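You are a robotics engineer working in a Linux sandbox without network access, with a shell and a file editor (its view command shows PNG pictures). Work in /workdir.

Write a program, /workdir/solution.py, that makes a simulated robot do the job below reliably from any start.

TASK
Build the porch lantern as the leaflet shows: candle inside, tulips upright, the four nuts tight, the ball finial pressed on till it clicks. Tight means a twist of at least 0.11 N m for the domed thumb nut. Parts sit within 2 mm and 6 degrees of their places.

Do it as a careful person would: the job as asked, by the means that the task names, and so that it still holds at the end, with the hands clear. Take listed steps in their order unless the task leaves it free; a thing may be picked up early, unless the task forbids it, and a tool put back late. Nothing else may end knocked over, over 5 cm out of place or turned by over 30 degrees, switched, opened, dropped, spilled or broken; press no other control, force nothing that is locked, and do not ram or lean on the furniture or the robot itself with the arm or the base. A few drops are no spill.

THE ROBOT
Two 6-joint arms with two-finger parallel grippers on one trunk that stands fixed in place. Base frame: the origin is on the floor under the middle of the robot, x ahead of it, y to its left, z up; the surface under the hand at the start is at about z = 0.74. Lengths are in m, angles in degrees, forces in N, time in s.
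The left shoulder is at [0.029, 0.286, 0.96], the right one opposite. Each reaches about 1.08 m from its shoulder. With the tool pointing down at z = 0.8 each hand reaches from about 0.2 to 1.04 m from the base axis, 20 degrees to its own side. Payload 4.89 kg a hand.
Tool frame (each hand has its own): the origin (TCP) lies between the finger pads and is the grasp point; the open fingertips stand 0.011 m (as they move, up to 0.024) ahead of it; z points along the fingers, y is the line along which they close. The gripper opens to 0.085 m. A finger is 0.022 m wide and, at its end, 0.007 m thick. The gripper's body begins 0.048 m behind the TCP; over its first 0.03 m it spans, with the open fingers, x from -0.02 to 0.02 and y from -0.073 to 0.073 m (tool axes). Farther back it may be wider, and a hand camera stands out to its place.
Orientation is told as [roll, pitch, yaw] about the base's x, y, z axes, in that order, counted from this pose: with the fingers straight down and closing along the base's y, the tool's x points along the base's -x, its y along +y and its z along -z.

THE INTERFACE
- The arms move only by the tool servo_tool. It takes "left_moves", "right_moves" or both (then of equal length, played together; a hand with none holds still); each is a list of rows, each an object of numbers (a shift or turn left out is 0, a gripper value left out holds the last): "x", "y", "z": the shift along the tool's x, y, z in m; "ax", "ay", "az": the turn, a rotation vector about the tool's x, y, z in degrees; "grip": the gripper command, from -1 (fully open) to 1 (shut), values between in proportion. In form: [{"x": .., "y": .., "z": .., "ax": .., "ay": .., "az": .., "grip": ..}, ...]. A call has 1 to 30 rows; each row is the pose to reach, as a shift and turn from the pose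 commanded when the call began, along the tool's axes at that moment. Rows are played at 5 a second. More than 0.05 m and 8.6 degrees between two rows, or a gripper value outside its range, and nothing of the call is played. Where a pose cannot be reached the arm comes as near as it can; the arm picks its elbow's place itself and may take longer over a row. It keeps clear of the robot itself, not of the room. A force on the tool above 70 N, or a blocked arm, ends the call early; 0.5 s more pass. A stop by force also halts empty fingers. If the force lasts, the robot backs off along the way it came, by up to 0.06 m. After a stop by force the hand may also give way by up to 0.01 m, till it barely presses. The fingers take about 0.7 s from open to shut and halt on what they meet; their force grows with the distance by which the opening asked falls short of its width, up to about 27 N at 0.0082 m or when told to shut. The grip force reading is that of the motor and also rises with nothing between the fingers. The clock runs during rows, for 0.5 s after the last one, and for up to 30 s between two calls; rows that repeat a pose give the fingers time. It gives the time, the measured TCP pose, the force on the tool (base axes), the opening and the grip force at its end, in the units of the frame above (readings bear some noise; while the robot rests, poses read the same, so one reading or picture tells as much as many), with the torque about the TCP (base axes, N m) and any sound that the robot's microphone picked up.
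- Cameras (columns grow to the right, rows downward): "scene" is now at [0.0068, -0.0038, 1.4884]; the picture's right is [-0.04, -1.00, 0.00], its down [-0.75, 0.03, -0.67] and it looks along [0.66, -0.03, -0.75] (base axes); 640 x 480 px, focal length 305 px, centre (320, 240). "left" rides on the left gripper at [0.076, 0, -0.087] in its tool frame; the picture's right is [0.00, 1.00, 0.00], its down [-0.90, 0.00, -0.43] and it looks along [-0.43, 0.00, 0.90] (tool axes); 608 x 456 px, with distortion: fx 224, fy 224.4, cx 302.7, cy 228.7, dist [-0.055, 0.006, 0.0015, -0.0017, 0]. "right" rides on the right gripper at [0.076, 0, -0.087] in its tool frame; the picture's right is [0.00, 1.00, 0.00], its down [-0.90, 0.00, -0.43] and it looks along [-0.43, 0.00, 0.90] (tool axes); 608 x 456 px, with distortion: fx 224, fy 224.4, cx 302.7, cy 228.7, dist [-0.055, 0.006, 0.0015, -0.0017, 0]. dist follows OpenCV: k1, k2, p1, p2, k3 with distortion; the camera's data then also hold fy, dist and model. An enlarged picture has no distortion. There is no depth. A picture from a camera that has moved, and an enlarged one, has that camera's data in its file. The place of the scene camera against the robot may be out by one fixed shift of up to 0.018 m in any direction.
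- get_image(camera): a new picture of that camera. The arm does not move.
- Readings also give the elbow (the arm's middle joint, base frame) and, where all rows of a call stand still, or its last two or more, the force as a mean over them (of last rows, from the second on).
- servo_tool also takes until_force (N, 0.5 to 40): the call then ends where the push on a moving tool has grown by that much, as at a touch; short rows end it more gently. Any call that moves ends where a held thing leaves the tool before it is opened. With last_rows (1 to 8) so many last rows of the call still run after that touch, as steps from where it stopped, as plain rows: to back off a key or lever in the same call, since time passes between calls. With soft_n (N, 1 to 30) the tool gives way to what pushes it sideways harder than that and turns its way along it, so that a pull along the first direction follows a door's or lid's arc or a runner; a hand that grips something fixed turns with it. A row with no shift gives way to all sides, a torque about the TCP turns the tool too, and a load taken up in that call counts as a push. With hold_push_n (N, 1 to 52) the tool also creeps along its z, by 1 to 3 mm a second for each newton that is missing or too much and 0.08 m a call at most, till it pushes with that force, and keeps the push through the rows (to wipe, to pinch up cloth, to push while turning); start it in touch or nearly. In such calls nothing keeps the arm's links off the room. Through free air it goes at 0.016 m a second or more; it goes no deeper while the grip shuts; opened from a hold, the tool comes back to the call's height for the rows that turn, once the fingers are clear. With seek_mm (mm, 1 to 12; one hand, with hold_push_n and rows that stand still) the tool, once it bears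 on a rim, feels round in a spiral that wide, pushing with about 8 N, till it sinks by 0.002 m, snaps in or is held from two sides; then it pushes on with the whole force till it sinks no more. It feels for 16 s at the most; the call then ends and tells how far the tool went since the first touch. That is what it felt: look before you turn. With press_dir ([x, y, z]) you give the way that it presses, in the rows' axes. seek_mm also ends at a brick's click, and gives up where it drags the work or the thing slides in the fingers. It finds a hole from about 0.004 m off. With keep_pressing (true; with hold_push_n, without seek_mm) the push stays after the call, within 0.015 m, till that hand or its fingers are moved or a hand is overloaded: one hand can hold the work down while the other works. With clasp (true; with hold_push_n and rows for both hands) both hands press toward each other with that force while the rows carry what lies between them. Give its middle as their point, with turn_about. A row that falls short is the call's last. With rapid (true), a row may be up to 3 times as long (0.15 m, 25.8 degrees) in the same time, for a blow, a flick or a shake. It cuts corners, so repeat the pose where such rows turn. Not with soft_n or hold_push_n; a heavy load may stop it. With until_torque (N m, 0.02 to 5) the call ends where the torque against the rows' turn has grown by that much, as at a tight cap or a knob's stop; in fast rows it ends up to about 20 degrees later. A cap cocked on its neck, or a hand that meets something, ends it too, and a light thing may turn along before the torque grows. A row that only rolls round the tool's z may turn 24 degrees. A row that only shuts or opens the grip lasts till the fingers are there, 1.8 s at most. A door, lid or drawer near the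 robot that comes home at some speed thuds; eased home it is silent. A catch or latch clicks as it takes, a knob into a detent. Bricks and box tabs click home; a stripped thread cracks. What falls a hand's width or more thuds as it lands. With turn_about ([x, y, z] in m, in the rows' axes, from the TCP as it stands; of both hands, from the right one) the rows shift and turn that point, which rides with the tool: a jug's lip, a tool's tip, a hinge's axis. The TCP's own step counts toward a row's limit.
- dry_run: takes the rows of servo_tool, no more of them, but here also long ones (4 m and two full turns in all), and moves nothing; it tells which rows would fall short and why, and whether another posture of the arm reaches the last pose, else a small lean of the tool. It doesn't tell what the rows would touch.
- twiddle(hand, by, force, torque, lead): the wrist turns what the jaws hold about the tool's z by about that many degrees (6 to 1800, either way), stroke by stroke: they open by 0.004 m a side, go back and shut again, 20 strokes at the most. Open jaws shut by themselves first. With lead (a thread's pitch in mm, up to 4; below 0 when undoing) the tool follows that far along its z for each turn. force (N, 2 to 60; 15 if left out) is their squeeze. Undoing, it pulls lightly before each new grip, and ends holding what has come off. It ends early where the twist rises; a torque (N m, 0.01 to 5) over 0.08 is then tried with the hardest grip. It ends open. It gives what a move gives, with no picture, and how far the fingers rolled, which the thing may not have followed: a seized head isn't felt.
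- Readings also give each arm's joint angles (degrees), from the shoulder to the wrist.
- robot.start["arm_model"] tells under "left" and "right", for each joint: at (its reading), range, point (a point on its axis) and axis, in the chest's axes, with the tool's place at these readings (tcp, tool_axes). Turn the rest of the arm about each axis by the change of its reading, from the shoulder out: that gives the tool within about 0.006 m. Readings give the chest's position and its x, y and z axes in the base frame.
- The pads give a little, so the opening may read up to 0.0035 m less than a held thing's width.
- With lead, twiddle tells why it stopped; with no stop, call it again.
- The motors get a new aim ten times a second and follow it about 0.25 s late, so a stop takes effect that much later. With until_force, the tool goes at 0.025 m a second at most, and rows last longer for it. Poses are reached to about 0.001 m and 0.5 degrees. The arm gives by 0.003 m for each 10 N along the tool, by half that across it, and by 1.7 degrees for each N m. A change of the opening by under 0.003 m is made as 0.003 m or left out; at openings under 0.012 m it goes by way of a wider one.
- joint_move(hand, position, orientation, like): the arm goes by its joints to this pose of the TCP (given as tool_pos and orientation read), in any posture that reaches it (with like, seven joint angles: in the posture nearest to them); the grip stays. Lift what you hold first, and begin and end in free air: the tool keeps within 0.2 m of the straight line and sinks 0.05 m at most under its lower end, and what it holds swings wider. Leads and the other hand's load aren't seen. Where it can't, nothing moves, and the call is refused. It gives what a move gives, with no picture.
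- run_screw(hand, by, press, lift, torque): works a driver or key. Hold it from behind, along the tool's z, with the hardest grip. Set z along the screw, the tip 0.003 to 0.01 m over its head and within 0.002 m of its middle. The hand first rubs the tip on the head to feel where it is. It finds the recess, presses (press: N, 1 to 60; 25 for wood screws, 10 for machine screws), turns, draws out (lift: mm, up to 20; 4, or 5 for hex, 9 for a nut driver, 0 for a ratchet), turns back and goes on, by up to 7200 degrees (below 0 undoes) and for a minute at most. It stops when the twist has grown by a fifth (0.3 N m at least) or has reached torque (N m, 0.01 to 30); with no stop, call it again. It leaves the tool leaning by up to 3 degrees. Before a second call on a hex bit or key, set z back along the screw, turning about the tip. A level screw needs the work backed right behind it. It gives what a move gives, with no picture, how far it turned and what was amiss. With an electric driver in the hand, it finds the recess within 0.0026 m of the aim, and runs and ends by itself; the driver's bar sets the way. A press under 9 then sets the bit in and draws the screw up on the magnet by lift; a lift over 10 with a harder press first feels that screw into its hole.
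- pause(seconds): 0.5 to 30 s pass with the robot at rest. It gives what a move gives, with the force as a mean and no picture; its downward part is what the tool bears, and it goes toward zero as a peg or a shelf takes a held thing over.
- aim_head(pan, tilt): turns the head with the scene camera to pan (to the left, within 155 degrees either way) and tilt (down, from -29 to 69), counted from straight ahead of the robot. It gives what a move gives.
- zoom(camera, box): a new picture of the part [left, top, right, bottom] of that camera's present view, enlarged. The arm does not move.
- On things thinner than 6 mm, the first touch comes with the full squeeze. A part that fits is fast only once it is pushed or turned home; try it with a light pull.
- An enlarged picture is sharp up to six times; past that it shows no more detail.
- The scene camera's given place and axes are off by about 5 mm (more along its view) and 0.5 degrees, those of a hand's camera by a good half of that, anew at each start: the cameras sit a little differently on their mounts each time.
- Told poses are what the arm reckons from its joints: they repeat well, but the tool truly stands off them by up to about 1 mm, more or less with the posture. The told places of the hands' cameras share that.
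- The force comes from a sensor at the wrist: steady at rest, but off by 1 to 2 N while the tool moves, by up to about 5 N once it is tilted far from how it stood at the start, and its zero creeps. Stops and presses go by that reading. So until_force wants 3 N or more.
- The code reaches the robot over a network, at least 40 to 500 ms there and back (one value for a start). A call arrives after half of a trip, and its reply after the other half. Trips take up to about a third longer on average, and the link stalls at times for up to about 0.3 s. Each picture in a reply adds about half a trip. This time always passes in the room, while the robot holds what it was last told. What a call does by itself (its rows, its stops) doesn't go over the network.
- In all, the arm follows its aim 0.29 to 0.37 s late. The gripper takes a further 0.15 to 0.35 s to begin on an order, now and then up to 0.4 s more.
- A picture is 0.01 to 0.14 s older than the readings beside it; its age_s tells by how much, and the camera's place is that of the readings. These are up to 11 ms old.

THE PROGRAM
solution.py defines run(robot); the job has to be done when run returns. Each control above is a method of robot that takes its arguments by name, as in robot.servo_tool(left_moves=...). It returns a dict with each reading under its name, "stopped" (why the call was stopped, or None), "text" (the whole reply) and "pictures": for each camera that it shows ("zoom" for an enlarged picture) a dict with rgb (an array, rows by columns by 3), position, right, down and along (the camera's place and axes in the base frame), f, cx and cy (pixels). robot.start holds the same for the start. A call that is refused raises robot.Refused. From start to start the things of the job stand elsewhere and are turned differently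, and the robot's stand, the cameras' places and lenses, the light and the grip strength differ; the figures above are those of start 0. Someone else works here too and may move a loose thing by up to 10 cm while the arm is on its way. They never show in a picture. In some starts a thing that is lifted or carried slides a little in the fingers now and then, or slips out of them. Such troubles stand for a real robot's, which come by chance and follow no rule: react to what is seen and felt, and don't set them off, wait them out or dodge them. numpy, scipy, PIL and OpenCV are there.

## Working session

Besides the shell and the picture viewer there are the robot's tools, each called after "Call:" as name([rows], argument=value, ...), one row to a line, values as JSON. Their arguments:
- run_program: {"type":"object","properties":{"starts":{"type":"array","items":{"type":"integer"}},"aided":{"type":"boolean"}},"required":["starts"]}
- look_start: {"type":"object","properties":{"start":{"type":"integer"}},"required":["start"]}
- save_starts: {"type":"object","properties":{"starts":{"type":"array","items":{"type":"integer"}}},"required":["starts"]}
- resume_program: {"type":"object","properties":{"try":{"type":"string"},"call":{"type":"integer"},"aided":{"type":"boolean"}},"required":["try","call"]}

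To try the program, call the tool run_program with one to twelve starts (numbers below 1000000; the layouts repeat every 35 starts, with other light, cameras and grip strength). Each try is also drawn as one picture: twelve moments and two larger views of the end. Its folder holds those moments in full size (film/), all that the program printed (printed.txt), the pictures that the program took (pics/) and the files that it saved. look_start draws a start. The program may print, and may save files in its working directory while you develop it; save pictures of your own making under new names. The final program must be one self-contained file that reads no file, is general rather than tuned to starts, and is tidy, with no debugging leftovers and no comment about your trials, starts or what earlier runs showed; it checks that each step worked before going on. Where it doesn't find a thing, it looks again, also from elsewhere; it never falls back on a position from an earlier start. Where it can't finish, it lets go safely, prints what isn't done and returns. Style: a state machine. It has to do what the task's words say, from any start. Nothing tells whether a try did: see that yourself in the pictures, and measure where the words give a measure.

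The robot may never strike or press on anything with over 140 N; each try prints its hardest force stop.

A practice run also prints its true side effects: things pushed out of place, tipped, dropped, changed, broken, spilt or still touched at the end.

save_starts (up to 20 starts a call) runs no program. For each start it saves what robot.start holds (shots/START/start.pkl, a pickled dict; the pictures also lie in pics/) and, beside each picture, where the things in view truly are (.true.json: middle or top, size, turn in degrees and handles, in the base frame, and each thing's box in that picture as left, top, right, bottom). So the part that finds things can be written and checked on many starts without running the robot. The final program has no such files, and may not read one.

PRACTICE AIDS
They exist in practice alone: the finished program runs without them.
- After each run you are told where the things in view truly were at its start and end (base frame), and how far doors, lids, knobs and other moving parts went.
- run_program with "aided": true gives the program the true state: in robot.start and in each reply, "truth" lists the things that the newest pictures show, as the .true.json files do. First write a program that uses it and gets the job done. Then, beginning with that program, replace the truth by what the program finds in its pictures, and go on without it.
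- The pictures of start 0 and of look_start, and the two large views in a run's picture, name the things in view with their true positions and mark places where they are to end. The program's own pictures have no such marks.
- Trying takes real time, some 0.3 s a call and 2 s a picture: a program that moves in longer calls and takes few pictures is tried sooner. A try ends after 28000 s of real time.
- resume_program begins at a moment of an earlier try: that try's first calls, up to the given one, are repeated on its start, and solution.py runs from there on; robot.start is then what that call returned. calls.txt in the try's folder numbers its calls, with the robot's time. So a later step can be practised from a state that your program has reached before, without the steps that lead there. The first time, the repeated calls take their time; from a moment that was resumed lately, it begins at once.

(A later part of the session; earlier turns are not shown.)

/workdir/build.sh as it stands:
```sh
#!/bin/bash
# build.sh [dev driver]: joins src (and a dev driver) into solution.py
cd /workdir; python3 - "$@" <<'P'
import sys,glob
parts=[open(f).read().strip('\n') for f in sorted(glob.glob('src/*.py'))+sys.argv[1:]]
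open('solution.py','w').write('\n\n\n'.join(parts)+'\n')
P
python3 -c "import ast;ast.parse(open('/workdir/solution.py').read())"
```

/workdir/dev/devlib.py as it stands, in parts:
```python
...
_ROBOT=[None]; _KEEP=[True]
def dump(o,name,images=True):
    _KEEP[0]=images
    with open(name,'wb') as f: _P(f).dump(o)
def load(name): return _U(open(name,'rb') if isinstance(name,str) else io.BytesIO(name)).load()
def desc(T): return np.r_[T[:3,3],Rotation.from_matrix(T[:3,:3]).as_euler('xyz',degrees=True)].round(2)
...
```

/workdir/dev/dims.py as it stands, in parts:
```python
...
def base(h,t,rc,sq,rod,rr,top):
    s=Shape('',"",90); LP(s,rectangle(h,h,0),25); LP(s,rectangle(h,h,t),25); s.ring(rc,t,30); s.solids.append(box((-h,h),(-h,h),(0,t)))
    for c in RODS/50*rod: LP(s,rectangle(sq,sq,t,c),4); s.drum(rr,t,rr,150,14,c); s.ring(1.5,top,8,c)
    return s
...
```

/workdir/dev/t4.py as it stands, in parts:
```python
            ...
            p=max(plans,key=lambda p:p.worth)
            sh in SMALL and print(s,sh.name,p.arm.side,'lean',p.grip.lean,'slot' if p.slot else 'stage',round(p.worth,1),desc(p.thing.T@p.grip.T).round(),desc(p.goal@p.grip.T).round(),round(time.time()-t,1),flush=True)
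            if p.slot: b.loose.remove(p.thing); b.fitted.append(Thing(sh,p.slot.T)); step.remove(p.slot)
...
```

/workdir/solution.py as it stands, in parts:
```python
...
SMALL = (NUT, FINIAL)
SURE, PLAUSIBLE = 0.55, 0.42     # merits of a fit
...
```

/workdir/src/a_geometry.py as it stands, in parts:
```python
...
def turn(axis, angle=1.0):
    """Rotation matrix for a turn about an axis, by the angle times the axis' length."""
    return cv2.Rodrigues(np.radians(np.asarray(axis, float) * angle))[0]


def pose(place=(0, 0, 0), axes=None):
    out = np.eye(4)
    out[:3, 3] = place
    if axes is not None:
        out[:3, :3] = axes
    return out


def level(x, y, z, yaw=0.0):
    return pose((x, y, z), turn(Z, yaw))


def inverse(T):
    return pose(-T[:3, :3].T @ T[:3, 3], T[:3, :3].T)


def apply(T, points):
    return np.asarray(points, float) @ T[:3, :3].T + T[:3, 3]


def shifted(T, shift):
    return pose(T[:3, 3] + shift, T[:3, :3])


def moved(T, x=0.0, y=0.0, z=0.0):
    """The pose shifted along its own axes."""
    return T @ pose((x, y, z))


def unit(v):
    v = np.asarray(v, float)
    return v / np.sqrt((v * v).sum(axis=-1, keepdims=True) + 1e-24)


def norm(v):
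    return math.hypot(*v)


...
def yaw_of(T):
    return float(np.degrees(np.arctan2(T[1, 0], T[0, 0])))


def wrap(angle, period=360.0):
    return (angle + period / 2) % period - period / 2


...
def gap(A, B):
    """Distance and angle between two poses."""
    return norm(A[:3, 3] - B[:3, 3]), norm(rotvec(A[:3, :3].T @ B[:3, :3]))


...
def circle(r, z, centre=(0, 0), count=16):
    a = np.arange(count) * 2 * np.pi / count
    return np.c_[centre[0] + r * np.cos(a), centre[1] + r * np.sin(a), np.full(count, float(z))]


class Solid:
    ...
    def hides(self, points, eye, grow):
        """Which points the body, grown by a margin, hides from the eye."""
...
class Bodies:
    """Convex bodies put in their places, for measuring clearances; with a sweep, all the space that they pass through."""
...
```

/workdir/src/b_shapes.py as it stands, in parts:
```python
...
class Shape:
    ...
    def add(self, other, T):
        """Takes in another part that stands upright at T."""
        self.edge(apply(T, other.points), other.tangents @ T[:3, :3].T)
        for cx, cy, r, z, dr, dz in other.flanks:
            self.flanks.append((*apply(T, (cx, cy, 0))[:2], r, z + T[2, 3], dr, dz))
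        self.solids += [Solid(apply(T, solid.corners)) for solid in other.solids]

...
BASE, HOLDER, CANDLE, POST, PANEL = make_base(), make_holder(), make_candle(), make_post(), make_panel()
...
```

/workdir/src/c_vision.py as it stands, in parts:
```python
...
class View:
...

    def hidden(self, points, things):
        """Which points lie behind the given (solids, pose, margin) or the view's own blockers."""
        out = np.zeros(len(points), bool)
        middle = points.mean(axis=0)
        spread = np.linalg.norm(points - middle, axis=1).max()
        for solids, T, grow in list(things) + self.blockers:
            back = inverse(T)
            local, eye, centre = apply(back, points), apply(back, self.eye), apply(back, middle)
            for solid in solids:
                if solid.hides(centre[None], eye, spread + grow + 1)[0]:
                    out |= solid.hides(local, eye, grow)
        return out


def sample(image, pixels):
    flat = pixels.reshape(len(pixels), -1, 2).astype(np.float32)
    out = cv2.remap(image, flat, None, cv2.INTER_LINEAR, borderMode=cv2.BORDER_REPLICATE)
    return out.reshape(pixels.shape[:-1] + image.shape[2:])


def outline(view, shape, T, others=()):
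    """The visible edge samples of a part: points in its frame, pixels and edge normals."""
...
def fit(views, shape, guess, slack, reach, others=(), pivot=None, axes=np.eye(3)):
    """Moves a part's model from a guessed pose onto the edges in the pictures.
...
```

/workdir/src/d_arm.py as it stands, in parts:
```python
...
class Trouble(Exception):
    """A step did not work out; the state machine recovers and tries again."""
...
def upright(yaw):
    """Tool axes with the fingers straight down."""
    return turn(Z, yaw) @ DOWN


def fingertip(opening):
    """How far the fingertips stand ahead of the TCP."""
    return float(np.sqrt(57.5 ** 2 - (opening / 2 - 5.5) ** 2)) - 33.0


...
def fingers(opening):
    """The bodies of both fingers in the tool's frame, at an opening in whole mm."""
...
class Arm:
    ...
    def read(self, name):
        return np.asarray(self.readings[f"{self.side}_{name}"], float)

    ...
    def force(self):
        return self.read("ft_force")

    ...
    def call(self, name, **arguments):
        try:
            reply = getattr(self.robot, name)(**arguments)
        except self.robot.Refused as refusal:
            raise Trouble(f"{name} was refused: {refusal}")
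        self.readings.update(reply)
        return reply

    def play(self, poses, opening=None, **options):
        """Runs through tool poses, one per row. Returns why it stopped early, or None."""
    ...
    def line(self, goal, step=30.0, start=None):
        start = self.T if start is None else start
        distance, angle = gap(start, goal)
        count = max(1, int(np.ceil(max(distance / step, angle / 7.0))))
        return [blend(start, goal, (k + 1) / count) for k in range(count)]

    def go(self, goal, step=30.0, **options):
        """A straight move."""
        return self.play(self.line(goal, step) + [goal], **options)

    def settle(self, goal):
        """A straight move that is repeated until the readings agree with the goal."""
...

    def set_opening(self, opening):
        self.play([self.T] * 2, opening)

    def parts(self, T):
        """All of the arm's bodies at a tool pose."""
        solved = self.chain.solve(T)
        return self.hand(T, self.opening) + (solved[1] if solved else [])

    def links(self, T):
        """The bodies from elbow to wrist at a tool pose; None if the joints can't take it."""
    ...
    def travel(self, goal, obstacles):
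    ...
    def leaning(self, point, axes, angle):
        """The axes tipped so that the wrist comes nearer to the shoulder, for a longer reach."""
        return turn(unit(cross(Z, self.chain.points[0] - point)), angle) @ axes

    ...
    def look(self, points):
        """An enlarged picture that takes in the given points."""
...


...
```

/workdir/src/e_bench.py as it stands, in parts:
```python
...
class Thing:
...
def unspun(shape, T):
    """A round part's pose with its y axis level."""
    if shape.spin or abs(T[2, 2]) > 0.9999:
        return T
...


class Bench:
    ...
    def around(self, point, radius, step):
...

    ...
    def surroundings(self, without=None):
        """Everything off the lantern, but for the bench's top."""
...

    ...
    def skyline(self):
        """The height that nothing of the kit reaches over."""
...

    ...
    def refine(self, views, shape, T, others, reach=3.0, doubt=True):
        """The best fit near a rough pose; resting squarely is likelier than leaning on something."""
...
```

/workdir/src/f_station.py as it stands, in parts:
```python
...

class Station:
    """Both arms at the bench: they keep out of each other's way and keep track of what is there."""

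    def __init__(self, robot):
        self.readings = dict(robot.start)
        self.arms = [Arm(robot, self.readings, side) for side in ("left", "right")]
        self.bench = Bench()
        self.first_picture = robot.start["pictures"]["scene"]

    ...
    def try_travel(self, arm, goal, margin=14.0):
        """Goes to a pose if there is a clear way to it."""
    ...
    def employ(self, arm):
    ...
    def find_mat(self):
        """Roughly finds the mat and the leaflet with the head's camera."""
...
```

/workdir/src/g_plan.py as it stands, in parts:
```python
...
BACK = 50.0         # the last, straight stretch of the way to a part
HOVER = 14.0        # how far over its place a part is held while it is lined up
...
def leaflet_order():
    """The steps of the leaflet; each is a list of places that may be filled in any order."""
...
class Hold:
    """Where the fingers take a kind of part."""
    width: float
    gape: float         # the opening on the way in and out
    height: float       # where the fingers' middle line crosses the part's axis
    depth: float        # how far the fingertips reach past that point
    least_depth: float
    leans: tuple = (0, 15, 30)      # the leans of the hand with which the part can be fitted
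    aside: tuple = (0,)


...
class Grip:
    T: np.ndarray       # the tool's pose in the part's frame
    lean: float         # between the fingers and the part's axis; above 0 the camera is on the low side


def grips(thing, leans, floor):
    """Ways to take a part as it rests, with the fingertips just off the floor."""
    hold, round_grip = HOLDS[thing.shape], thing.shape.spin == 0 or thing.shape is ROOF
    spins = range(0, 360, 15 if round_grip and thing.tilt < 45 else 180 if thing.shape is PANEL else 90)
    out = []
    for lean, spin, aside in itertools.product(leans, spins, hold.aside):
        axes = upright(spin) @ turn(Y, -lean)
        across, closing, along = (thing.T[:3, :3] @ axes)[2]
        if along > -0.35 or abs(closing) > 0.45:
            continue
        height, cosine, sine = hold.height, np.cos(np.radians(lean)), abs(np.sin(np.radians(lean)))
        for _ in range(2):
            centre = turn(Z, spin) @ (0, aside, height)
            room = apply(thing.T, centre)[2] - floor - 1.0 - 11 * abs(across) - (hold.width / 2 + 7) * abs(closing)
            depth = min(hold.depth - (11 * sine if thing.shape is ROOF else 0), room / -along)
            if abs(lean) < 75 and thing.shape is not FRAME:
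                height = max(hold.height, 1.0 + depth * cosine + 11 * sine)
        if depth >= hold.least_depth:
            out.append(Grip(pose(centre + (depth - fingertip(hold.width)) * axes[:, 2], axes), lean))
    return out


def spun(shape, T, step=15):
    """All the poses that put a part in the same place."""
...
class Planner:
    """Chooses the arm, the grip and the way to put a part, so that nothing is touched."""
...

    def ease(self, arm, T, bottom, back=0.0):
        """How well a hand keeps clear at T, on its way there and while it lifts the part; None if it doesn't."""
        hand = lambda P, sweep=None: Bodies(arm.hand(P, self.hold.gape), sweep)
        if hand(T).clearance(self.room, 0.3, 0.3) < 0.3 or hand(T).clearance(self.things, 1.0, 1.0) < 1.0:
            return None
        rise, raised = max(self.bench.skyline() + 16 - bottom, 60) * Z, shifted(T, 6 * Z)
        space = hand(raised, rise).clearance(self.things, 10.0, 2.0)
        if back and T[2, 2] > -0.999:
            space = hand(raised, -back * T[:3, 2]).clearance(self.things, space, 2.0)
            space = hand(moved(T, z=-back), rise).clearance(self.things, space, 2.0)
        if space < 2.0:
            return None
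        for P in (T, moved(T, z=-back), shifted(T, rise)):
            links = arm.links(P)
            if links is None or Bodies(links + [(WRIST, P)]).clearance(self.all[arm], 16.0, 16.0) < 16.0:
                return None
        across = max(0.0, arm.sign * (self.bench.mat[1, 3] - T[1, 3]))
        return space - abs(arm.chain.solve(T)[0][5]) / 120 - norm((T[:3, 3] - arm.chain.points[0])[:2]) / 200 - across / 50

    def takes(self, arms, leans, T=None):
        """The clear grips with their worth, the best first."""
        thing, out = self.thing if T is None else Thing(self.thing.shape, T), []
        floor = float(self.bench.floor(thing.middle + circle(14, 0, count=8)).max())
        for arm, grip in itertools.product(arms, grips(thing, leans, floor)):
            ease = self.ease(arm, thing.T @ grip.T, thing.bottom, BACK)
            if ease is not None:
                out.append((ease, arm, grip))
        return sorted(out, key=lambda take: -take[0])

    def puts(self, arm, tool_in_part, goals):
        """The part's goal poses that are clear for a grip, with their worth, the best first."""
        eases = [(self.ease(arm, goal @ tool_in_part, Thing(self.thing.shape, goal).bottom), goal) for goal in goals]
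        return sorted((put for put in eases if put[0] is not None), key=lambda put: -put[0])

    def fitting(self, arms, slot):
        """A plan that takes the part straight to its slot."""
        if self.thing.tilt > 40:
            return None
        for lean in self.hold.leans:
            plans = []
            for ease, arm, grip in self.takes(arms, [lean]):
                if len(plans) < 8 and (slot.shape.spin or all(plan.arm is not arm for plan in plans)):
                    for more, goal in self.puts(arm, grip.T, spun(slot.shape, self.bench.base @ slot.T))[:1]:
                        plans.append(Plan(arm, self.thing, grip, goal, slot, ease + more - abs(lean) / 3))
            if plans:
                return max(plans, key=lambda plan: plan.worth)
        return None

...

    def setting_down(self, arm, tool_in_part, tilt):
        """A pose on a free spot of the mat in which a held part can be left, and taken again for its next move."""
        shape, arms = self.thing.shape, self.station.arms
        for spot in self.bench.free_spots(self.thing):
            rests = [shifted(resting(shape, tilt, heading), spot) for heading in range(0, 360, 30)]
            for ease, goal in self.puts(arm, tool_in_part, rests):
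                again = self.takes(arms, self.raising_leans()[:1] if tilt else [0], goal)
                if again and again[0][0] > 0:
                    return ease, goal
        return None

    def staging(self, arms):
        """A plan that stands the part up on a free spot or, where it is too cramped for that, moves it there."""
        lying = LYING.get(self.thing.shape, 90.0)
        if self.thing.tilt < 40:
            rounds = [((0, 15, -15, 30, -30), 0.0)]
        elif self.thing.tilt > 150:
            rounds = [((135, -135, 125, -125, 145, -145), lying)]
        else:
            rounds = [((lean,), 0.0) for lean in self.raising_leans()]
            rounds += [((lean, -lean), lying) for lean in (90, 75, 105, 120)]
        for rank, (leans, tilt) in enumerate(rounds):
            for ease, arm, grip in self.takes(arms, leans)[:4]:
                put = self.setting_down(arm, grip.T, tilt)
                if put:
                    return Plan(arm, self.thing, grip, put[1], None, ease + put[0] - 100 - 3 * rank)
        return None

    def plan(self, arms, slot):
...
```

```bash
cd /workdir && python3 - <<'P'
s=open('src/g_plan.py').read()
s=s.replace('''    lean: float         # between the fingers and the part's axis; above 0 the camera is on the low side
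''','''    width: float
    gape: float
''')
s=s.replace('''            out.append(Grip(pose(centre + (depth - fingertip(hold.width)) * axes[:, 2], axes), lean))
    return out
''','''            out.append(Grip(pose(centre + (depth - fingertip(hold.width)) * axes[:, 2], axes), hold.width, hold.gape))
    return out


def end_grips(thing, floor):
    """Ways to take a small lying part by its two ends."""
    out, length = [], 2 * thing.shape.middle[2]
    heading = np.degrees(np.arctan2(thing.T[1, 2], thing.T[0, 2]))
    for lean, side in itertools.product((0, 20, -20, 38, -38), (-90, 90)):
        axes = upright(heading + side) @ turn(Y, -lean)
        depth = (thing.middle[2] - floor - 1.0 - 11 * abs(axes[2, 0])) / -axes[2, 2]
        T = pose(thing.middle + (depth - fingertip(length)) * axes[:, 2], axes)
        out.append(Grip(inverse(thing.T) @ T, length, length + 13))
    return out
''')
s=s.replace('''    leans: tuple = (0, 15, 30)      # the leans of the hand with which the part can be fitted''','''    leans: tuple = (0, 15, 30)      # of the fingers to the part's axis, for fitting it; above 0 the camera is low''')
s=s.replace('''    def ease(self, arm, T, bottom, back=0.0):''','''    def ease(self, arm, grip, part, back=0.0):''')
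s=s.replace('''        hand = lambda P, sweep=None: Bodies(arm.hand(P, self.hold.gape), sweep)
''','''        T, bottom = part @ grip.T, Thing(self.thing.shape, part).bottom
        hand = lambda P, sweep=None: Bodies(arm.hand(P, grip.gape), sweep)
''')
s=s.replace('''"""How well a hand keeps clear at T, on its way''','''"""How well a hand keeps clear at the part, on its way''')
s=s.replace('''        """The clear grips with their worth, the best first."""''','''        """The clear grips with their worth, the best first; with no leans, those by the ends."""''')
s=s.replace('''        for arm, grip in itertools.product(arms, grips(thing, leans, floor)):
            ease = self.ease(arm, thing.T @ grip.T, thing.bottom, BACK)''','''        for arm, grip in itertools.product(arms, grips(thing, leans, floor) if leans else end_grips(thing, floor)):
            ease = self.ease(arm, grip, thing.T, BACK)''')
s=s.replace("def puts(self, arm, tool_in_part, goals):","def puts(self, arm, grip, goals):")
s=s.replace("eases = [(self.ease(arm, goal @ tool_in_part, Thing(self.thing.shape, goal).bottom), goal) for goal in goals]","eases = [(self.ease(arm, grip, goal), goal) for goal in goals]")
s=s.replace("self.puts(arm, grip.T, spun","self.puts(arm, grip, spun").replace("def setting_down(self, arm, tool_in_part, tilt)","def setting_down(self, arm, grip, tilt)").replace("self.puts(arm, tool_in_part, rests)","self.puts(arm, grip, rests)").replace("self.setting_down(arm, grip.T, tilt)","self.setting_down(arm, grip, tilt)")
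s=s.replace('''for lean in (90, 75, 105, 120)]
''','''for lean in (90, 75, 105, 120)]
            rounds += [((), lying)] * (self.thing.shape in SMALL)
''')
open('src/g_plan.py','w').write(s)
s=open('dev/t4.py').read()
s=s.replace("'lean',p.grip.lean,","'w',p.grip.width,")
open('dev/t4.py','w').write(s)
P
cat > src/h_job.py <<'P'
# ---------------------------------------------------------------- the job

TOUCH = 4.0     # N


class Job:
    """The state machine. Each state is a method that returns the next one."""

    def __init__(self, robot):
        self.station = Station(robot)
        self.bench = self.station.bench
        self.steps = leaflet_order()
        self.slot = self.plan = None

    @property
    def arm(self):
        return self.plan.arm

    @property
    def held(self):
        """The part in the hand, where it is now."""
        return Thing(self.arm.held.shape, self.arm.T @ self.arm.held.T)

    def survey(self):
        self.station.find_mat()
        self.station.survey()
        return self.choose

    def choose(self):
        """Picks the next place to fill, and the part that is handiest for it."""
        self.steps = [step for step in self.steps if step]
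        if not self.steps:
            return None
        self.slot = max(self.steps[0], key=lambda slot: (self.bench.base @ slot.T)[0, 3])
        things = [thing for thing in self.bench.loose if thing.shape is self.slot.shape]
        plans = [Planner(self.station, thing).plan(self.station.arms, self.slot) for thing in things]
        plans = [plan for plan in plans if plan]
        if not plans:
            raise Trouble(f"no way to take a {self.slot.shape.name}")
        self.plan = max(plans, key=lambda plan: plan.worth)
        return self.locate

    def locate(self):
        """Measures the part with the hand that is to take it: from above, and then from just before it."""
        station, arm, thing = self.station, self.station.employ(self.arm), self.plan.thing
        yaw = yaw_of(thing.T @ self.plan.grip.T) + 180 - yaw_of(self.bench.mat)
        views = [station.peer(arm, thing, yaw)]
        station.measure(views, thing)
        self.plan = Planner(station, thing).plan([arm], self.slot)
        if self.plan is None:
            raise Trouble(f"no way to take the {thing.shape.name}")
        take = thing.T @ self.plan.grip.T
        arm.set_opening(self.plan.grip.gape)
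        station.travel(arm, moved(take, z=-BACK))
        views.append(arm.look(around(thing, 8)))
        before = thing.T
        station.measure(views, thing)
        note("locate", thing.shape.name, desc(before), desc(thing.T))
        return self.grasp

    def grasp(self):
        arm, thing, grip = self.arm, self.plan.thing, self.plan.grip
        take = thing.T @ grip.T
        arm.settle(moved(take, z=-BACK))
        if arm.play(arm.line(moved(take, z=-4), 4.0) + arm.line(take, 1.5, moved(take, z=-4)) + [take], until_force=TOUCH):
            raise Trouble(f"the fingers met something on the way to the {thing.shape.name}")
        arm.shut_on(grip.width)
        note("grasp", arm.opening, grip.width, arm.force, desc(inverse(take) @ arm.T))
        if abs(arm.opening - grip.width + 1) > 3.5:
            raise Trouble(f"the fingers missed the {thing.shape.name}")
        self.bench.loose.remove(thing)
        arm.held = Thing(thing.shape, inverse(arm.T) @ thing.T)
        arm.go(shifted(arm.T, 30 * Z), 10)
        self.station.measure_held(arm)
        return self.carry if self.plan.slot else self.set_down

    def carry(self):
        arm, slot = self.arm, self.slot
        seat = self.bench.base @ slot.T
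        grip = Grip(inverse(arm.held.T), self.plan.grip.width, self.plan.grip.gape)
        puts = Planner(self.station, self.held).puts(arm, grip, spun(slot.shape, seat) if slot.shape is not POST else [seat])
        if not puts:
            raise Trouble(f"no way to put the {slot.shape.name}")
        self.plan.goal = inverse(self.bench.base) @ puts[0][1]
        self.station.travel(arm, self.over_seat(slot.entry + HOVER))
        return self.align

    def over_seat(self, height):
        """The tool pose that has the held part at a height over its seat."""
        return shifted(self.bench.base @ self.plan.goal, height * Z) @ inverse(self.arm.held.T)

    def align(self):
        """Looks at the part and its place together, until the part hangs right over it."""
        arm, slot = self.arm, self.slot
        for _ in range(4):
            self.station.measure_both(arm, shifted(self.bench.base @ slot.T, slot.entry * Z))
            goal = self.over_seat(slot.entry + HOVER)
            off = gap(self.held.T, goal @ arm.held.T)
            note("align", off)
            if off[0] < 0.6 and off[1] < 0.5:
                return self.insert
            arm.settle(goal)
        raise Trouble(f"the {slot.shape.name} could not be lined up")

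    def height(self):
        return float(self.held.T[2, 3] - (self.bench.base @ self.slot.T)[2, 3])

    def lower(self, *stretches, **options):
        """Lowers the held part through (height over its seat, step) till it touches."""
        poses, start = [], self.arm.T
        for height, step in stretches:
            if self.over_seat(height)[2, 3] < start[2, 3]:
                poses += self.arm.line(self.over_seat(height), step, start)
                start = poses[-1]
        stop = self.arm.play(poses + [start], until_force=TOUCH, **options)
        note("lower", stop, round(self.height(), 2), self.arm.force, self.arm.read("torque"))
        return stop

    def insert(self):
        arm, slot = self.arm, self.slot
        arm.settle(self.over_seat(slot.entry + 5))
        self.lower((max(slot.entry - 4, 5), 1.0), (5, 4.0), (-3, 1.0))
        if self.height() > 1.5:
            raise Trouble(f"the {slot.shape.name} stuck {self.height():.1f} mm over its seat")
        return self.release

    def let_go(self):
        arm = self.arm
        arm.go(shifted(arm.T, 0.7 * Z))
        arm.set_opening(self.plan.grip.gape)
        arm.held = None
        arm.go(shifted(arm.T, 45 * Z), 10)

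    def release(self):
        self.let_go()
        self.bench.fitted.append(Thing(self.slot.shape, self.slot.T))
        self.steps[0].remove(self.slot)
        return self.choose

    def set_down(self):
        arm, goal = self.arm, self.plan.goal
        above = lambda height: shifted(goal, height * Z) @ inverse(arm.held.T)
        self.station.travel(arm, above(25))
        self.station.measure_held(arm)
        arm.settle(above(6))
        stop = arm.play(arm.line(above(-3), 0.8), until_force=3.0)
        note("down", stop, self.held.bottom - self.bench.mat[2, 3], arm.force)
        shape = arm.held.shape
        self.let_go()
        self.bench.add(shape, unspun(shape, goal))
        return self.choose
P
python3 - <<'P'
s=open('/workdir/src/f_station.py').read()
s+='''
    def peer(self, arm, thing, unlike):
        """A close picture of a part, as free of cover as can be and from another side than the yaw `unlike`."""
        points, screens, options = apply(thing.T, thing.shape.filling), self.bench.screens(thing), []
        for yaw, lean in itertools.product(range(-150, 151, 30), (0, 20)):
            axes = arm.leaning(thing.middle, upright(yaw_of(self.bench.mat) + yaw), lean)
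            distance = (self.bench.skyline() + 45 - thing.middle[2]) / -axes[2, 2]
            goal = pose(thing.middle - axes @ (-5, 0, distance), axes)
            eye = apply(goal @ arm.mount, np.zeros(3))
            worth = -6 * hidden_from(eye, points, screens).mean() + min(abs(wrap(yaw - unlike)), 80) / 80
            options.append((worth - lean / 30 - abs(wrap(yaw - unlike)) / 400 - abs(yaw) / 400, goal))
        for _, goal in sorted(options, key=lambda option: -option[0]):
            if self.try_travel(arm, goal):
                return arm.look(around(thing, 25))
        raise Trouble(f"no view of the {thing.shape.name}")

    def measure(self, views, thing):
        best = self.bench.refine(views, thing.shape, thing.T, self.bench.screens(thing))
        note("measure", thing.shape.name, desc(best.T), best.score, best.colour, best.count)
        keep(views, [(thing.shape, best.T)], self.bench.screens(thing))
        if best.merit < PLAUSIBLE:
            raise Trouble(f"the {thing.shape.name} is not where it was")
        thing.T = best.T

    def measure_held(self, arm, views=None):
        """Finds how the part sits between the fingers."""
        held = Thing(arm.held.shape, arm.T @ arm.held.T)
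        views = views or [arm.look(around(held, 8))]
        best = fit(views, held.shape, held.T, (2, 1, 2, 0.6, 3, 1), 3.0, self.bench.screens(),
                   apply(inverse(arm.held.T), np.zeros(3)), arm.T[:3, :3])
        note("held", desc(inverse(arm.T) @ best.T @ inverse(arm.held.T)), best.score, best.colour, best.count)
        keep(views, [(held.shape, best.T)], self.bench.screens())
        if best.merit < 0.3:
            raise Trouble(f"the {held.shape.name} is not in the hand as it was")
        arm.held.T = inverse(arm.T) @ best.T

    def measure_both(self, arm, mouth):
        """Finds the held part and the lantern in the same pictures."""
        bench, held = self.bench, Thing(arm.held.shape, arm.T @ arm.held.T)
        lantern = bench.lantern()
        views = [arm.look(np.r_[around(held, 6), mouth[:3, 3] + circle(20, 0)]), arm.look(around(Thing(lantern, bench.base), 10))]
        self.measure_held(arm, views[:1])
        screens = [(held.shape.solids, arm.T @ arm.held.T, 1.0)] + [(s, T, 0.5) for s, T in bench.surroundings()]
        best = fit(views, lantern, bench.base, (3, 3, 0.7, 0.08, 0.08, 2), 3.0, screens)
        note("lantern", desc(inverse(bench.base) @ best.T), best.score, best.colour, best.count)
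        keep(views, [(lantern, best.T)], screens)
        if best.score < 0.3:
            raise Trouble("the lantern is not where it was")
        bench.base = level(*best.T[:3, 3], yaw_of(best.T))
        bench.base[:2, 3] += (apply(best.T, apply(inverse(bench.base), mouth[:3, 3])) - mouth[:3, 3])[:2]
'''
s=s.replace('''class Station:''','''def around(thing, margin):
    """Points that frame a part with a margin."""
    corners = apply(thing.T, thing.shape.corners)
    return corners + margin * unit(corners - thing.middle)


class Station:''')
open('/workdir/src/f_station.py','w').write(s)
s=open('/workdir/src/c_vision.py').read()
a=s.index('    def hidden(self'); b=s.index('def sample(')
s=s[:a]+'''    def hidden(self, points, things):
        return hidden_from(self.eye, points, list(things) + self.blockers)


def hidden_from(eye, points, things):
    """Which points lie behind the given (solids, pose, margin)."""
    out = np.zeros(len(points), bool)
    middle = points.mean(axis=0)
    spread = np.linalg.norm(points - middle, axis=1).max()
    for solids, T, grow in things:
        back = inverse(T)
        local, own_eye, centre = apply(back, points), apply(back, eye), apply(back, middle)
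        for solid in solids:
            if solid.hides(centre[None], own_eye, spread + grow + 1)[0]:
                out |= solid.hides(local, own_eye, grow)
    return out


'''+s[b:]
open('/workdir/src/c_vision.py','w').write(s)
s=open('/workdir/src/d_arm.py').read()
s=s.replace('''    def set_opening(self, opening):
        self.play([self.T] * 2, opening)
''','''    def set_opening(self, opening):
        if abs(self.opening - opening) > 1.5 or self.held:
            self.play([self.T] * 3, opening)

    def shut_on(self, width):
        """Shuts the fingers: slowly up to a part's width, then with full force."""
        for opening in (width + 3, 0):
            self.play([self.T] * 3, opening)
''')
open('/workdir/src/d_arm.py','w').write(s)
P
cat >> dev/devlib.py <<'P'
def note(*a): print('  .',*[round(x,2) if isinstance(x,float) else (tuple(round(v,2) for v in x) if isinstance(x,tuple) else x) for x in a])
_N=[0]; _KEPT=[]
def keep(views,items,others=()):
    if _ROBOT[0] is None: return
    for v in views:
        im=v.rgb[:,:,::-1].copy()
        for sh,T in items:
            for p in outline(v,sh,T,others)[1]: cv2.circle(im,(int(round(p[0]*16)),int(round(p[1]*16))),12,(255,0,255),-1,cv2.LINE_AA,4)
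        cv2.imwrite(f'k{_N[0]:03d}_{items[0][0].name}.jpg',im); _N[0]+=1
class Counting:
    def __init__(s,r): s.r=r; s.start=r.start; s.Refused=r.Refused; s.n=0; s.last={}
    def __getattr__(s,name):
        f=getattr(s.r,name)
        def g(**k):
            s.n+=1; out=f(**k); s.last=out
            if out.get('sound') or 'sound' in out['text']: print('  SOUND',name,[l for l in out['text'].split('\n') if 'sound' in l])
            return out
        return g
def drive(robot,until=None,ckpt=None):
    robot=Counting(robot); _ROBOT[0]=robot
    if ckpt:
        job,name,robot.n,_N[0]=load(zlib.decompress(base64.b64decode(ckpt))); state=getattr(job,name)
    else: job=Job(robot); state=job.survey
    while state:
        print(f'[{robot.n} t={job.station.readings["time"]:.0f} k{_N[0]}] {state.__name__}',job.slot.shape.name if job.slot else '',job.plan.arm.side if job.plan else '')
        if state.__name__ in('choose','align','insert','tighten','press','set_down'): 
            job.station.readings.pop('pictures',None); job.station.readings.pop('truth',None)
            dump((job,state.__name__,robot.n,_N[0]),f'ck{robot.n:04d}_{state.__name__}.pkl',False)
        if until and until(job,state): break
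        try: state=job.advance(state) if hasattr(job,'advance') else state()
        except Trouble as e: print('TROUBLE',e); break
    return job
P
cat > dev/e7.py <<'P'
def run(robot):
    drive(robot,lambda job,st: st.__name__=='choose' and len(job.bench.fitted)>=11)
P
./build.sh dev/devlib.py dev/e7.py
```

```text
(no output)
```

Call:
run_program(starts=[0,22], aided=true)

```text
start 0: the program ran to its end; ended at 133 s after 52 calls; force stops 0; side effects: none; picture: runs/010_start0/film.png
truly, at the start (base frame, m): lantern base middle [0.615, -0.006, 0.828], turned 87.0 degrees; candle holder middle [0.538, -0.294, 0.758], turned 125.0 degrees; battery candle middle [0.508, 0.048, 0.78], turned -19.0 degrees; grooved corner post middle [0.645, 0.13, 0.809], turned -90.0 degrees; tulip panel middle [0.62, -0.15, 0.807], turned -90.0 degrees; grooved corner post middle [0.725, 0.13, 0.809], turned -90.0 degrees; tulip panel middle [0.665, -0.15, 0.807], turned -90.0 degrees; grooved corner post middle [0.645, 0.19, 0.809], turned 0.0 degrees; tulip panel middle [0.71, -0.15, 0.807], turned -90.0 degrees; grooved corner post middle [0.725, 0.19, 0.809], turned 0.0 degrees; tulip panel middle [0.755, -0.15, 0.807], turned -90.0 degrees; lantern top frame middle [0.72, 0.305, 0.766], turned -90.0 degrees; lantern roof middle [0.634, -0.362, 0.78], turned 102.0 degrees; domed thumb nut middle [0.496, -0.214, 0.756], turned -44.0 degrees; domed thumb nut middle [0.657, 0.09, 0.756], turned -88.0 degrees; domed thumb nut middle [0.578, 0.288, 0.756], turned 61.0 degrees
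truly, at the end (base frame, m): lantern base middle [0.615, -0.006, 0.828], turned 87.0 degrees; candle holder middle [0.599, -0.252, 0.758], turned 130.0 degrees; battery candle middle [0.508, 0.048, 0.78], turned -19.0 degrees; grooved corner post middle [0.645, 0.13, 0.809], turned -90.0 degrees; tulip panel middle [0.62, -0.15, 0.807], turned -90.0 degrees; grooved corner post middle [0.725, 0.13, 0.809], turned -90.0 degrees; tulip panel middle [0.665, -0.15, 0.807], turned -90.0 degrees; grooved corner post middle [0.645, 0.19, 0.809], turned 0.0 degrees; tulip panel middle [0.71, -0.15, 0.807], turned -90.0 degrees; grooved corner post middle [0.725, 0.19, 0.809], turned 0.0 degrees; tulip panel middle [0.755, -0.15, 0.807], turned -90.0 degrees; lantern top frame middle [0.72, 0.305, 0.766], turned -90.0 degrees; lantern roof middle [0.634, -0.362, 0.78], turned 102.0 degrees; domed thumb nut middle [0.496, -0.214, 0.756], turned -44.0 degrees; domed thumb nut middle [0.657, 0.09, 0.756], turned -88.0 degrees; domed thumb nut middle [0.578, 0.288, 0.756], turned 61.0 degrees
[0 t=0 k0] survey  
found a frame at [721.1 304.9 767.4], tilt 0, merit 0.81
found a panel at [ 666.1 -149.8  808.4], tilt 0, merit 0.79
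found a panel at [ 711.  -149.8  808.4], tilt 0, merit 0.76
found a panel at [ 755.6 -149.9  808.4], tilt 0, merit 0.73
found a panel at [ 620.9 -149.9  808.5], tilt 0, merit 0.68
found a post at [646.  189.9 810.2], tilt 0, merit 0.81
found a post at [645.8 130.2 810.2], tilt 0, merit 0.80
found a post at [725.8 129.9 810.1], tilt 0, merit 0.79
found a post at [726.  189.9 810.2], tilt 0, merit 0.74
found a roof at [ 635.  -362.   780.8], tilt 0, merit 0.72
found a candle at [509.1  48.4 781.5], tilt 0, merit 0.80
found a holder at [ 539.1 -292.9  759.2], tilt 0, merit 0.66
found a finial at [ 556.2 -168.7  760.2], tilt 83, merit 0.80
found a nut at [606.9 345.2 758.5], tilt 90, merit 0.82
found a nut at [580.2 287.9 758.5], tilt 90, merit 0.78
found a nut at [658.7  89.7 758.5], tilt 90, merit 0.78
found a nut at [ 496.5 -214.4  758.5], tilt 90, merit 0.74
[47 t=90 k0] choose  
[47 t=90 k0] locate holder right
  . measure holder [ 538.94 -294.17  750.43    0.02    0.      1.13] 0.87 0.98 105
  . measure holder [ 538.94 -294.17  750.43    0.02    0.      0.85] 0.44 0.49 208
TROUBLE the holder is not where it was

start 22: the program ran to its end; ended at 343 s after 190 calls; force stops 0; side effects: fl post2 is still touched; picture: runs/010_start22/film.png
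truly, at the start (base frame, m): lantern base middle [0.554, -0.05, 0.828], turned 180.0 degrees; candle holder middle [0.497, -0.33, 0.758], turned 162.0 degrees; battery candle middle [0.42, 0.026, 0.776], turned 110.0 degrees; grooved corner post middle [0.595, 0.08, 0.809], turned -90.0 degrees; tulip panel middle [0.57, -0.2, 0.807], turned -90.0 degrees; grooved corner post middle [0.675, 0.08, 0.809], turned -90.0 degrees; tulip panel middle [0.615, -0.2, 0.807], turned -90.0 degrees; grooved corner post middle [0.595, 0.14, 0.809], turned 0.0 degrees; tulip panel middle [0.66, -0.2, 0.807], turned -90.0 degrees; grooved corner post middle [0.675, 0.14, 0.809], turned 0.0 degrees; tulip panel middle [0.705, -0.2, 0.807], turned -90.0 degrees; lantern top frame middle [0.67, 0.255, 0.766], turned -90.0 degrees; lantern roof middle [0.758, -0.362, 0.779], turned -41.0 degrees; domed thumb nut middle [0.538, -0.245, 0.756], turned -53.0 degrees; domed thumb nut middle [0.669, 0.018, 0.756], turned 45.0 degrees; domed thumb nut middle [0.548, 0.136, 0.756], turned 80.0 degrees
truly, at the end (base frame, m): lantern base middle [0.555, -0.049, 0.828], turned -180.0 degrees; candle holder middle [0.554, -0.05, 0.776], turned 180.0 degrees; battery candle middle [0.555, -0.05, 0.801], turned 126.0 degrees; grooved corner post middle [0.604, 0.001, 0.827], turned 180.0 degrees; tulip panel middle [0.57, -0.2, 0.807], turned -90.0 degrees; grooved corner post middle [0.675, 0.08, 0.809], turned -90.0 degrees; tulip panel middle [0.615, -0.2, 0.807], turned -90.0 degrees; grooved corner post middle [0.604, -0.099, 0.983], turned 90.0 degrees; tulip panel middle [0.66, -0.2, 0.807], turned -90.0 degrees; grooved corner post middle [0.675, 0.14, 0.809], turned 0.0 degrees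; tulip panel middle [0.705, -0.2, 0.807], turned -90.0 degrees; lantern top frame middle [0.67, 0.255, 0.766], turned -90.0 degrees; lantern roof middle [0.758, -0.362, 0.779], turned -40.0 degrees; domed thumb nut middle [0.538, -0.245, 0.756], turned -53.0 degrees; domed thumb nut middle [0.669, 0.018, 0.756], turned 45.0 degrees; domed thumb nut middle [0.548, 0.136, 0.756], turned 80.0 degrees
 0.7] [-0.06 -0.03  0.02]
[115 t=231 k29] release candle left
[118 t=236 k29] choose candle left
[118 t=236 k29] locate post left
  . measure post [594.7   79.   749.81   0.03  -0.    89.9 ] 0.88 1.0 118
  . measure post [594.87  79.03 750.03   0.04  -0.02  89.33] 0.83 1.0 238
  . locate post [594.7   79.   749.81   0.03  -0.    89.9 ] [594.87  79.03 750.03   0.04  -0.02  89.33]
[123 t=248 k32] grasp post left
  . grasp 22.1 21.7 [-0.4  0.   0.4] [ 0.35  0.12 -1.22  0.02 -0.04 -0.27]
  . held [-1.11 -1.03  1.02 -0.32  0.23 -0.01] 0.87 0.93 81
[131 t=260 k33] carry post left
[132 t=266 k33] align post left
  . held [-1.75  1.29  0.97  0.1   0.14 -0.5 ] 0.89 0.95 82
  . lantern [ 0.28 -0.07  1.33  0.17 -0.12 -0.2 ] 0.75 0.8 604
  . align (2.98, 1.08)
  . held [-0.57 -0.36  0.17 -0.02  0.12 -0.15] 0.9 0.97 82
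  . lantern [ 0.16  0.49  0.36  0.19 -0.13 -0.01] 0.75 0.81 598
  . align (0.79, 0.16)
  . held [ 0.2   0.12  0.36 -0.05  0.04 -0.1 ] 0.89 0.97 82
  . lantern [ 0.49  0.97 -0.14  0.21 -0.12 -0.  ] 0.75 0.81 600
  . align (0.97, 0.66)
  . held [-0.17  0.12 -0.32  0.    0.01 -0.12] 0.89 0.94 82
  . lantern [ 0.3   0.15  0.23  0.19 -0.12 -0.01] 0.75 0.81 600
  . align (0.13, 0.48)
[149 t=278 k45] insert post left
  . lower None -2.89 [-0.5 -1.9  1.1] [ 0.07 -0.09  0.01]
[154 t=294 k45] release post left
[157 t=298 k45] choose post left
[157 t=298 k45] locate post left
  . measure post [595.12 139.01 749.8   -0.04  -0.03 179.53] 0.9 1.0 120
  . measure post [594.87 138.96 750.09  -0.07  -0.05 179.64] 0.86 0.96 239
  . locate post [595.12 139.01 749.8   -0.04  -0.03 179.53] [594.87 138.96 750.09  -0.07  -0.05 179.64]
[161 t=308 k48] grasp post left
  . grasp 22.1 21.7 [-1.3  0.2  0.6] [-0.01  0.93  0.44  0.05  0.23  0.04]
  . held [-1.57  0.76  1.35  0.28  0.33  0.02] 0.87 0.96 79
[169 t=321 k49] carry post left
[170 t=327 k49] align post left
  . held [ 0.87 -0.65  0.75 -0.11  0.21  0.07] 0.88 0.84 84
  . lantern [ 0.57  1.24 -2.07  0.01  0.07  0.74] 0.81 0.81 541
  . align (4.48, 1.23)
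  . held [-0.19 -0.17  0.22  0.04 -0.06  0.06] 0.87 0.91 83
  . lantern [ 0.09  0.09 -0.17  0.01  0.05  0.01] 0.81 0.82 555
  . align (1.03, 0.23)
  . held [-0.18 -0.19 -0.08 -0.06  0.    0.  ] 0.87 0.89 84
  . lantern [-0.23 -0.03 -0.11  0.    0.08 -0.01] 0.81 0.81 531
  . align (0.68, 0.35)
  . held [ 0.16  0.12  0.06 -0.06  0.01 -0.14] 0.88 0.88 84
  . lantern [-0.19 -0.08  0.11  0.    0.05  0.01] 0.81 0.81 560
  . align (1.14, 0.46)
TROUBLE the post could not be lined up
```

```bash
cd /workdir; grep -v found runs/010_start22/printed.txt | head -40; cat > dev/e8.py <<'P'
def run(robot):
    S=Station(robot); a=S.arms[0]; T0=a.T
    def show(tag,g): print(tag,round(S.readings['time'],2),desc(inverse(g)@a.T),a.force)
    for goal,step in((shifted(T0,(0,-150,-40)),40),(shifted(T0,(0,-150,-70)),10),(shifted(T0,(2,-149,-70)),10),(shifted(T0,(2.5,-149,-70.5)),10),(shifted(T0,(2.5,-149,-70.5))@pose(axes=turn(Y,0.5)),10),(shifted(T0,(0,-100,-70))@pose(axes=turn(Z,60)),30)):
        a.go(goal,step); show('moved',goal)
        for k in range(3): a.call('pause',seconds=0.5); show('   pause',goal)
        a.call('get_image',camera='left'); show('   image',goal)
        a.play([a.T]*2); show('   still',goal)
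        a.go(goal); show('   again',goal)
    print(S.readings['text'])
    for w in(50,20,5,0,30):
        a.play([a.T]*2,w); print(w,a.opening,S.readings['time'],a.read('grip_force')); a.call('pause',seconds=0.5); print('  ',a.opening)
P
./build.sh dev/devlib.py dev/e8.py
```

```text
[0 t=0 k0] survey  
[45 t=90 k0] choose  
[45 t=90 k0] locate holder right
  . measure holder [ 496.78 -330.93  750.19   -0.01    0.      0.5 ] 0.91 0.98 105
  . measure holder [ 496.81 -330.97  750.18   -0.01   -0.     -0.15] 0.88 0.99 208
  . locate holder [ 496.78 -330.93  750.19   -0.01    0.      0.5 ] [ 496.81 -330.97  750.18   -0.01   -0.     -0.15]
[50 t=132 k3] grasp holder right
  . grasp 42.8 43.8 [0.3 0.  0.3] [-0.32 -0.42 -0.63  0.09 -0.4  -0.25]
  . held [-0.51  0.85  0.14 -0.    0.61 -0.  ] 0.84 0.98 82
[58 t=146 k4] carry holder right
[59 t=151 k4] align holder right
  . held [-0.06  0.03  0.37  0.03 -0.69 -0.  ] 0.73 0.97 82
  . lantern [-0.06  0.13 -0.67 -0.04  0.06  0.03] 0.88 1.0 190
  . align (1.23, 0.56)
  . held [-0.26  0.22 -0.03  0.   -0.13 -0.  ] 0.72 0.98 82
  . lantern [ 0.09  0.19  0.16 -0.07  0.08  0.03] 0.88 1.0 186
  . align (0.72, 0.14)
  . held [ 0.15 -0.09 -0.08  0.07 -0.13 -0.  ] 0.74 0.98 82
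  . lantern [-0.04 -0.11  0.11 -0.04  0.07  0.01] 0.88 1.0 185
  . align (0.72, 0.17)
  . held [ 0.2   0.03  0.23  0.    0.14 -0.  ] 0.74 0.98 82
  . lantern [-0.28  0.07 -0.22 -0.04  0.08  0.  ] 0.89 1.0 186
  . align (0.2, 0.18)
[76 t=163 k16] insert holder right
  . lower stopped in row 12 (right hand): the force on the tool changed by as much as was asked; the commanded pose now lies on the row's line, as far along as the tool got -0.29 [0.1 0.2 1. ] [-0.01  0.    0.01]
[80 t=170 k16] release holder right
[83 t=175 k16] choose holder right
[83 t=175 k16] locate candle left
  . measure candle [429.98  25.16 746.89   0.    18.62 179.41] 0.79 0.91 108
  . measure candle [429.95  25.33 746.94   0.    18.46 179.74] 0.74 0.9 213
  . locate candle [429.98  25.16 746.89   0.    18.62 179.41] [429.95  25.33 746.94   0.    18.46 179.74]
[90 t=196 k19] grasp candle left
  . grasp 37.5 38 [-0.8 -0.5  0.6] [-0.25 -0.08 -0.34  0.08  0.01  0.02]
  . held [-0.39 -0.45  0.13  0.28  0.11 -0.  ] 0.78 0.9 77
[98 t=210 k20] carry candle left
[99 t=214 k20] align candle left
  . held [ 0.51 -0.73  0.07  0.08 -0.13 -0.  ] 0.79 0.94 81
  . lantern [ 0.35 -0.34  0.15 -0.04  0.04  0.11] 0.83 0.87 304
  . align (1.16, 0.16)
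  . held [ 0.25  0.04 -0.12 -0.06  0.08  0.  ] 0.77 0.93 80
```

Call:
run_program(starts=[22], aided=true)

```text
start 22: the program ran to its end; ended at 58 s after 52 calls; force stops 0; side effects: none; picture: runs/011_start22/film.png
truly, at the start (base frame, m): lantern base middle [0.554, -0.05, 0.828], turned 180.0 degrees; candle holder middle [0.497, -0.33, 0.758], turned 162.0 degrees; battery candle middle [0.42, 0.026, 0.776], turned 110.0 degrees; grooved corner post middle [0.595, 0.08, 0.809], turned -90.0 degrees; tulip panel middle [0.57, -0.2, 0.807], turned -90.0 degrees; grooved corner post middle [0.675, 0.08, 0.809], turned -90.0 degrees; tulip panel middle [0.615, -0.2, 0.807], turned -90.0 degrees; grooved corner post middle [0.595, 0.14, 0.809], turned 0.0 degrees; tulip panel middle [0.66, -0.2, 0.807], turned -90.0 degrees; grooved corner post middle [0.675, 0.14, 0.809], turned 0.0 degrees; tulip panel middle [0.705, -0.2, 0.807], turned -90.0 degrees; lantern top frame middle [0.67, 0.255, 0.766], turned -90.0 degrees; lantern roof middle [0.758, -0.362, 0.779], turned -41.0 degrees; domed thumb nut middle [0.538, -0.245, 0.756], turned -53.0 degrees; domed thumb nut middle [0.669, 0.018, 0.756], turned 45.0 degrees; domed thumb nut middle [0.548, 0.136, 0.756], turned 80.0 degrees
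truly, at the end (base frame, m): lantern base middle [0.554, -0.05, 0.828], turned 180.0 degrees; candle holder middle [0.497, -0.33, 0.758], turned 162.0 degrees; battery candle middle [0.42, 0.026, 0.776], turned 110.0 degrees; grooved corner post middle [0.595, 0.08, 0.809], turned -90.0 degrees; tulip panel middle [0.57, -0.2, 0.807], turned -90.0 degrees; grooved corner post middle [0.675, 0.08, 0.809], turned -90.0 degrees; tulip panel middle [0.615, -0.2, 0.807], turned -90.0 degrees; grooved corner post middle [0.595, 0.14, 0.809], turned 0.0 degrees; tulip panel middle [0.66, -0.2, 0.807], turned -90.0 degrees; grooved corner post middle [0.675, 0.14, 0.809], turned 0.0 degrees; tulip panel middle [0.705, -0.2, 0.807], turned -90.0 degrees; lantern top frame middle [0.67, 0.255, 0.766], turned -90.0 degrees; lantern roof middle [0.758, -0.362, 0.779], turned -41.0 degrees; domed thumb nut middle [0.538, -0.245, 0.756], turned -53.0 degrees; domed thumb nut middle [0.669, 0.018, 0.756], turned 45.0 degrees; domed thumb nut middle [0.548, 0.136, 0.756], turned 80.0 degrees
.1 0.1 0.4 0.  0.  0. ] [-0.7 -0.2 -0.7]
   image 19.6 [0.1 0.1 0.4 0.  0.  0. ] [-0.7 -0.2 -0.7]
   still 20.9 [0.1 0.1 0.4 0.  0.  0. ] [-0.8  0.  -0.1]
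   again 22.1 [0.1 0.1 0.4 0.  0.  0. ] [-0.9  0.  -0.2]
moved 23.2 [-0.3  0.2 -0.2  0.   0.   0. ] [-0.5  0.   0. ]
   pause 24.3 [-0.2  0.1 -0.3  0.   0.   0. ] [-0.8  0.1  0. ]
   pause 25.4 [-0.2  0.1 -0.3  0.   0.   0. ] [-0.5  0.1 -0.2]
   pause 26.5 [-0.2  0.1 -0.3  0.   0.   0. ] [-0.5  0.  -0.4]
   image 26.5 [-0.2  0.1 -0.3  0.   0.   0. ] [-0.5  0.  -0.4]
   still 27.8 [-0.2  0.1 -0.3  0.   0.   0. ] [-0.7  0.4 -0.1]
   again 28.9 [-0.2  0.1 -0.3  0.   0.   0. ] [-0.2  0.1  0.2]
moved 30.1 [ 0.7   0.1  -0.19  0.    0.    0.  ] [-0.6  0.1  0.2]
   pause 31.2 [ 0.7  -0.   -0.19  0.    0.    0.  ] [-0.5 -0.2 -0.1]
   pause 32.2 [ 0.7  -0.   -0.19  0.    0.    0.  ] [-0.4  0.   0.3]
   pause 33.3 [ 0.7  -0.   -0.19  0.    0.    0.  ] [-0.7  0.   0.1]
   image 33.3 [ 0.7  -0.   -0.19  0.    0.    0.  ] [-0.7  0.   0.1]
   still 34.6 [ 0.7  -0.   -0.19  0.    0.    0.  ] [-0.7  0.4  0.2]
   again 35.8 [-0.21  0.1   0.9   0.    0.    0.  ] [-0.5  0.3  0. ]
moved 38.5 [-0.12 -0.19 -0.1   0.1   0.   -0.1 ] [-0.1 -0.1  0.2]
   pause 39.6 [-0.12 -0.19  0.    0.1   0.   -0.1 ] [-0.7 -0.1  0. ]
   pause 40.7 [-0.12 -0.19  0.    0.1   0.   -0.1 ] [-0.3 -0.5  0.4]
   pause 41.8 [-0.12 -0.19  0.    0.1   0.   -0.1 ] [-0.2  0.2  0.3]
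   image 41.8 [-0.12 -0.19  0.    0.1   0.   -0.1 ] [-0.2  0.2  0.3]
   still 43.1 [-0.12 -0.19  0.    0.1   0.   -0.1 ] [-0.3 -0.1  0.6]
   again 44.4 [-0.12 -0.19  0.    0.1   0.   -0.1 ] [0.  0.  0.1]
time: 44.4
left_tool_pos: [0.5312, 0.0784, 1.0222]
left_orientation: [-0.1, 0.0, -59.9]
left_ft_force: [0.0, 0.0, 0.1]
left_torque: [-0.01, 0.0, -0.02]
left_opening: 0.0851
left_grip_force: 0.0
left_joint angles: [22.6, 12.3, 0.0, 94.1, 106.3, 89.9, -37.3]
left_elbow: [0.1409, 0.379, 1.3751]
right_tool_pos: [0.6665, -0.3946, 1.0028]
right_orientation: [0.0, 0.0, 0.0]
right_ft_force: [-0.1, 0.1, 0.3]
right_torque: [0.0, -0.02, 0.0]
right_opening: 0.0851
right_grip_force: 0.1
right_joint angles: [-10.4, 16.4, 0.0, 91.9, 108.3, 90.0, -10.3]
right_elbow: [0.179, -0.4349, 1.3679]
left joints allow a turn about the tool's z of: [130.0, -210.0]
chest position: [-0.0, 0.0, 0.96]
chest axes: [[1.0, 0.0, 0.0], [0.0, 1.0, 0.0], [0.0, 0.0, 1.0]]
head pan, tilt: [-6.2, 50.3]
50 50.4 46.1 0.1
   50.4
20 20.5 49.0 0.1
   20.5
5 4.4 51.6 0.0
   4.4
0 0.0 54.2 19.5
   0.0
30 29.9 56.9 0.1
   29.9
```

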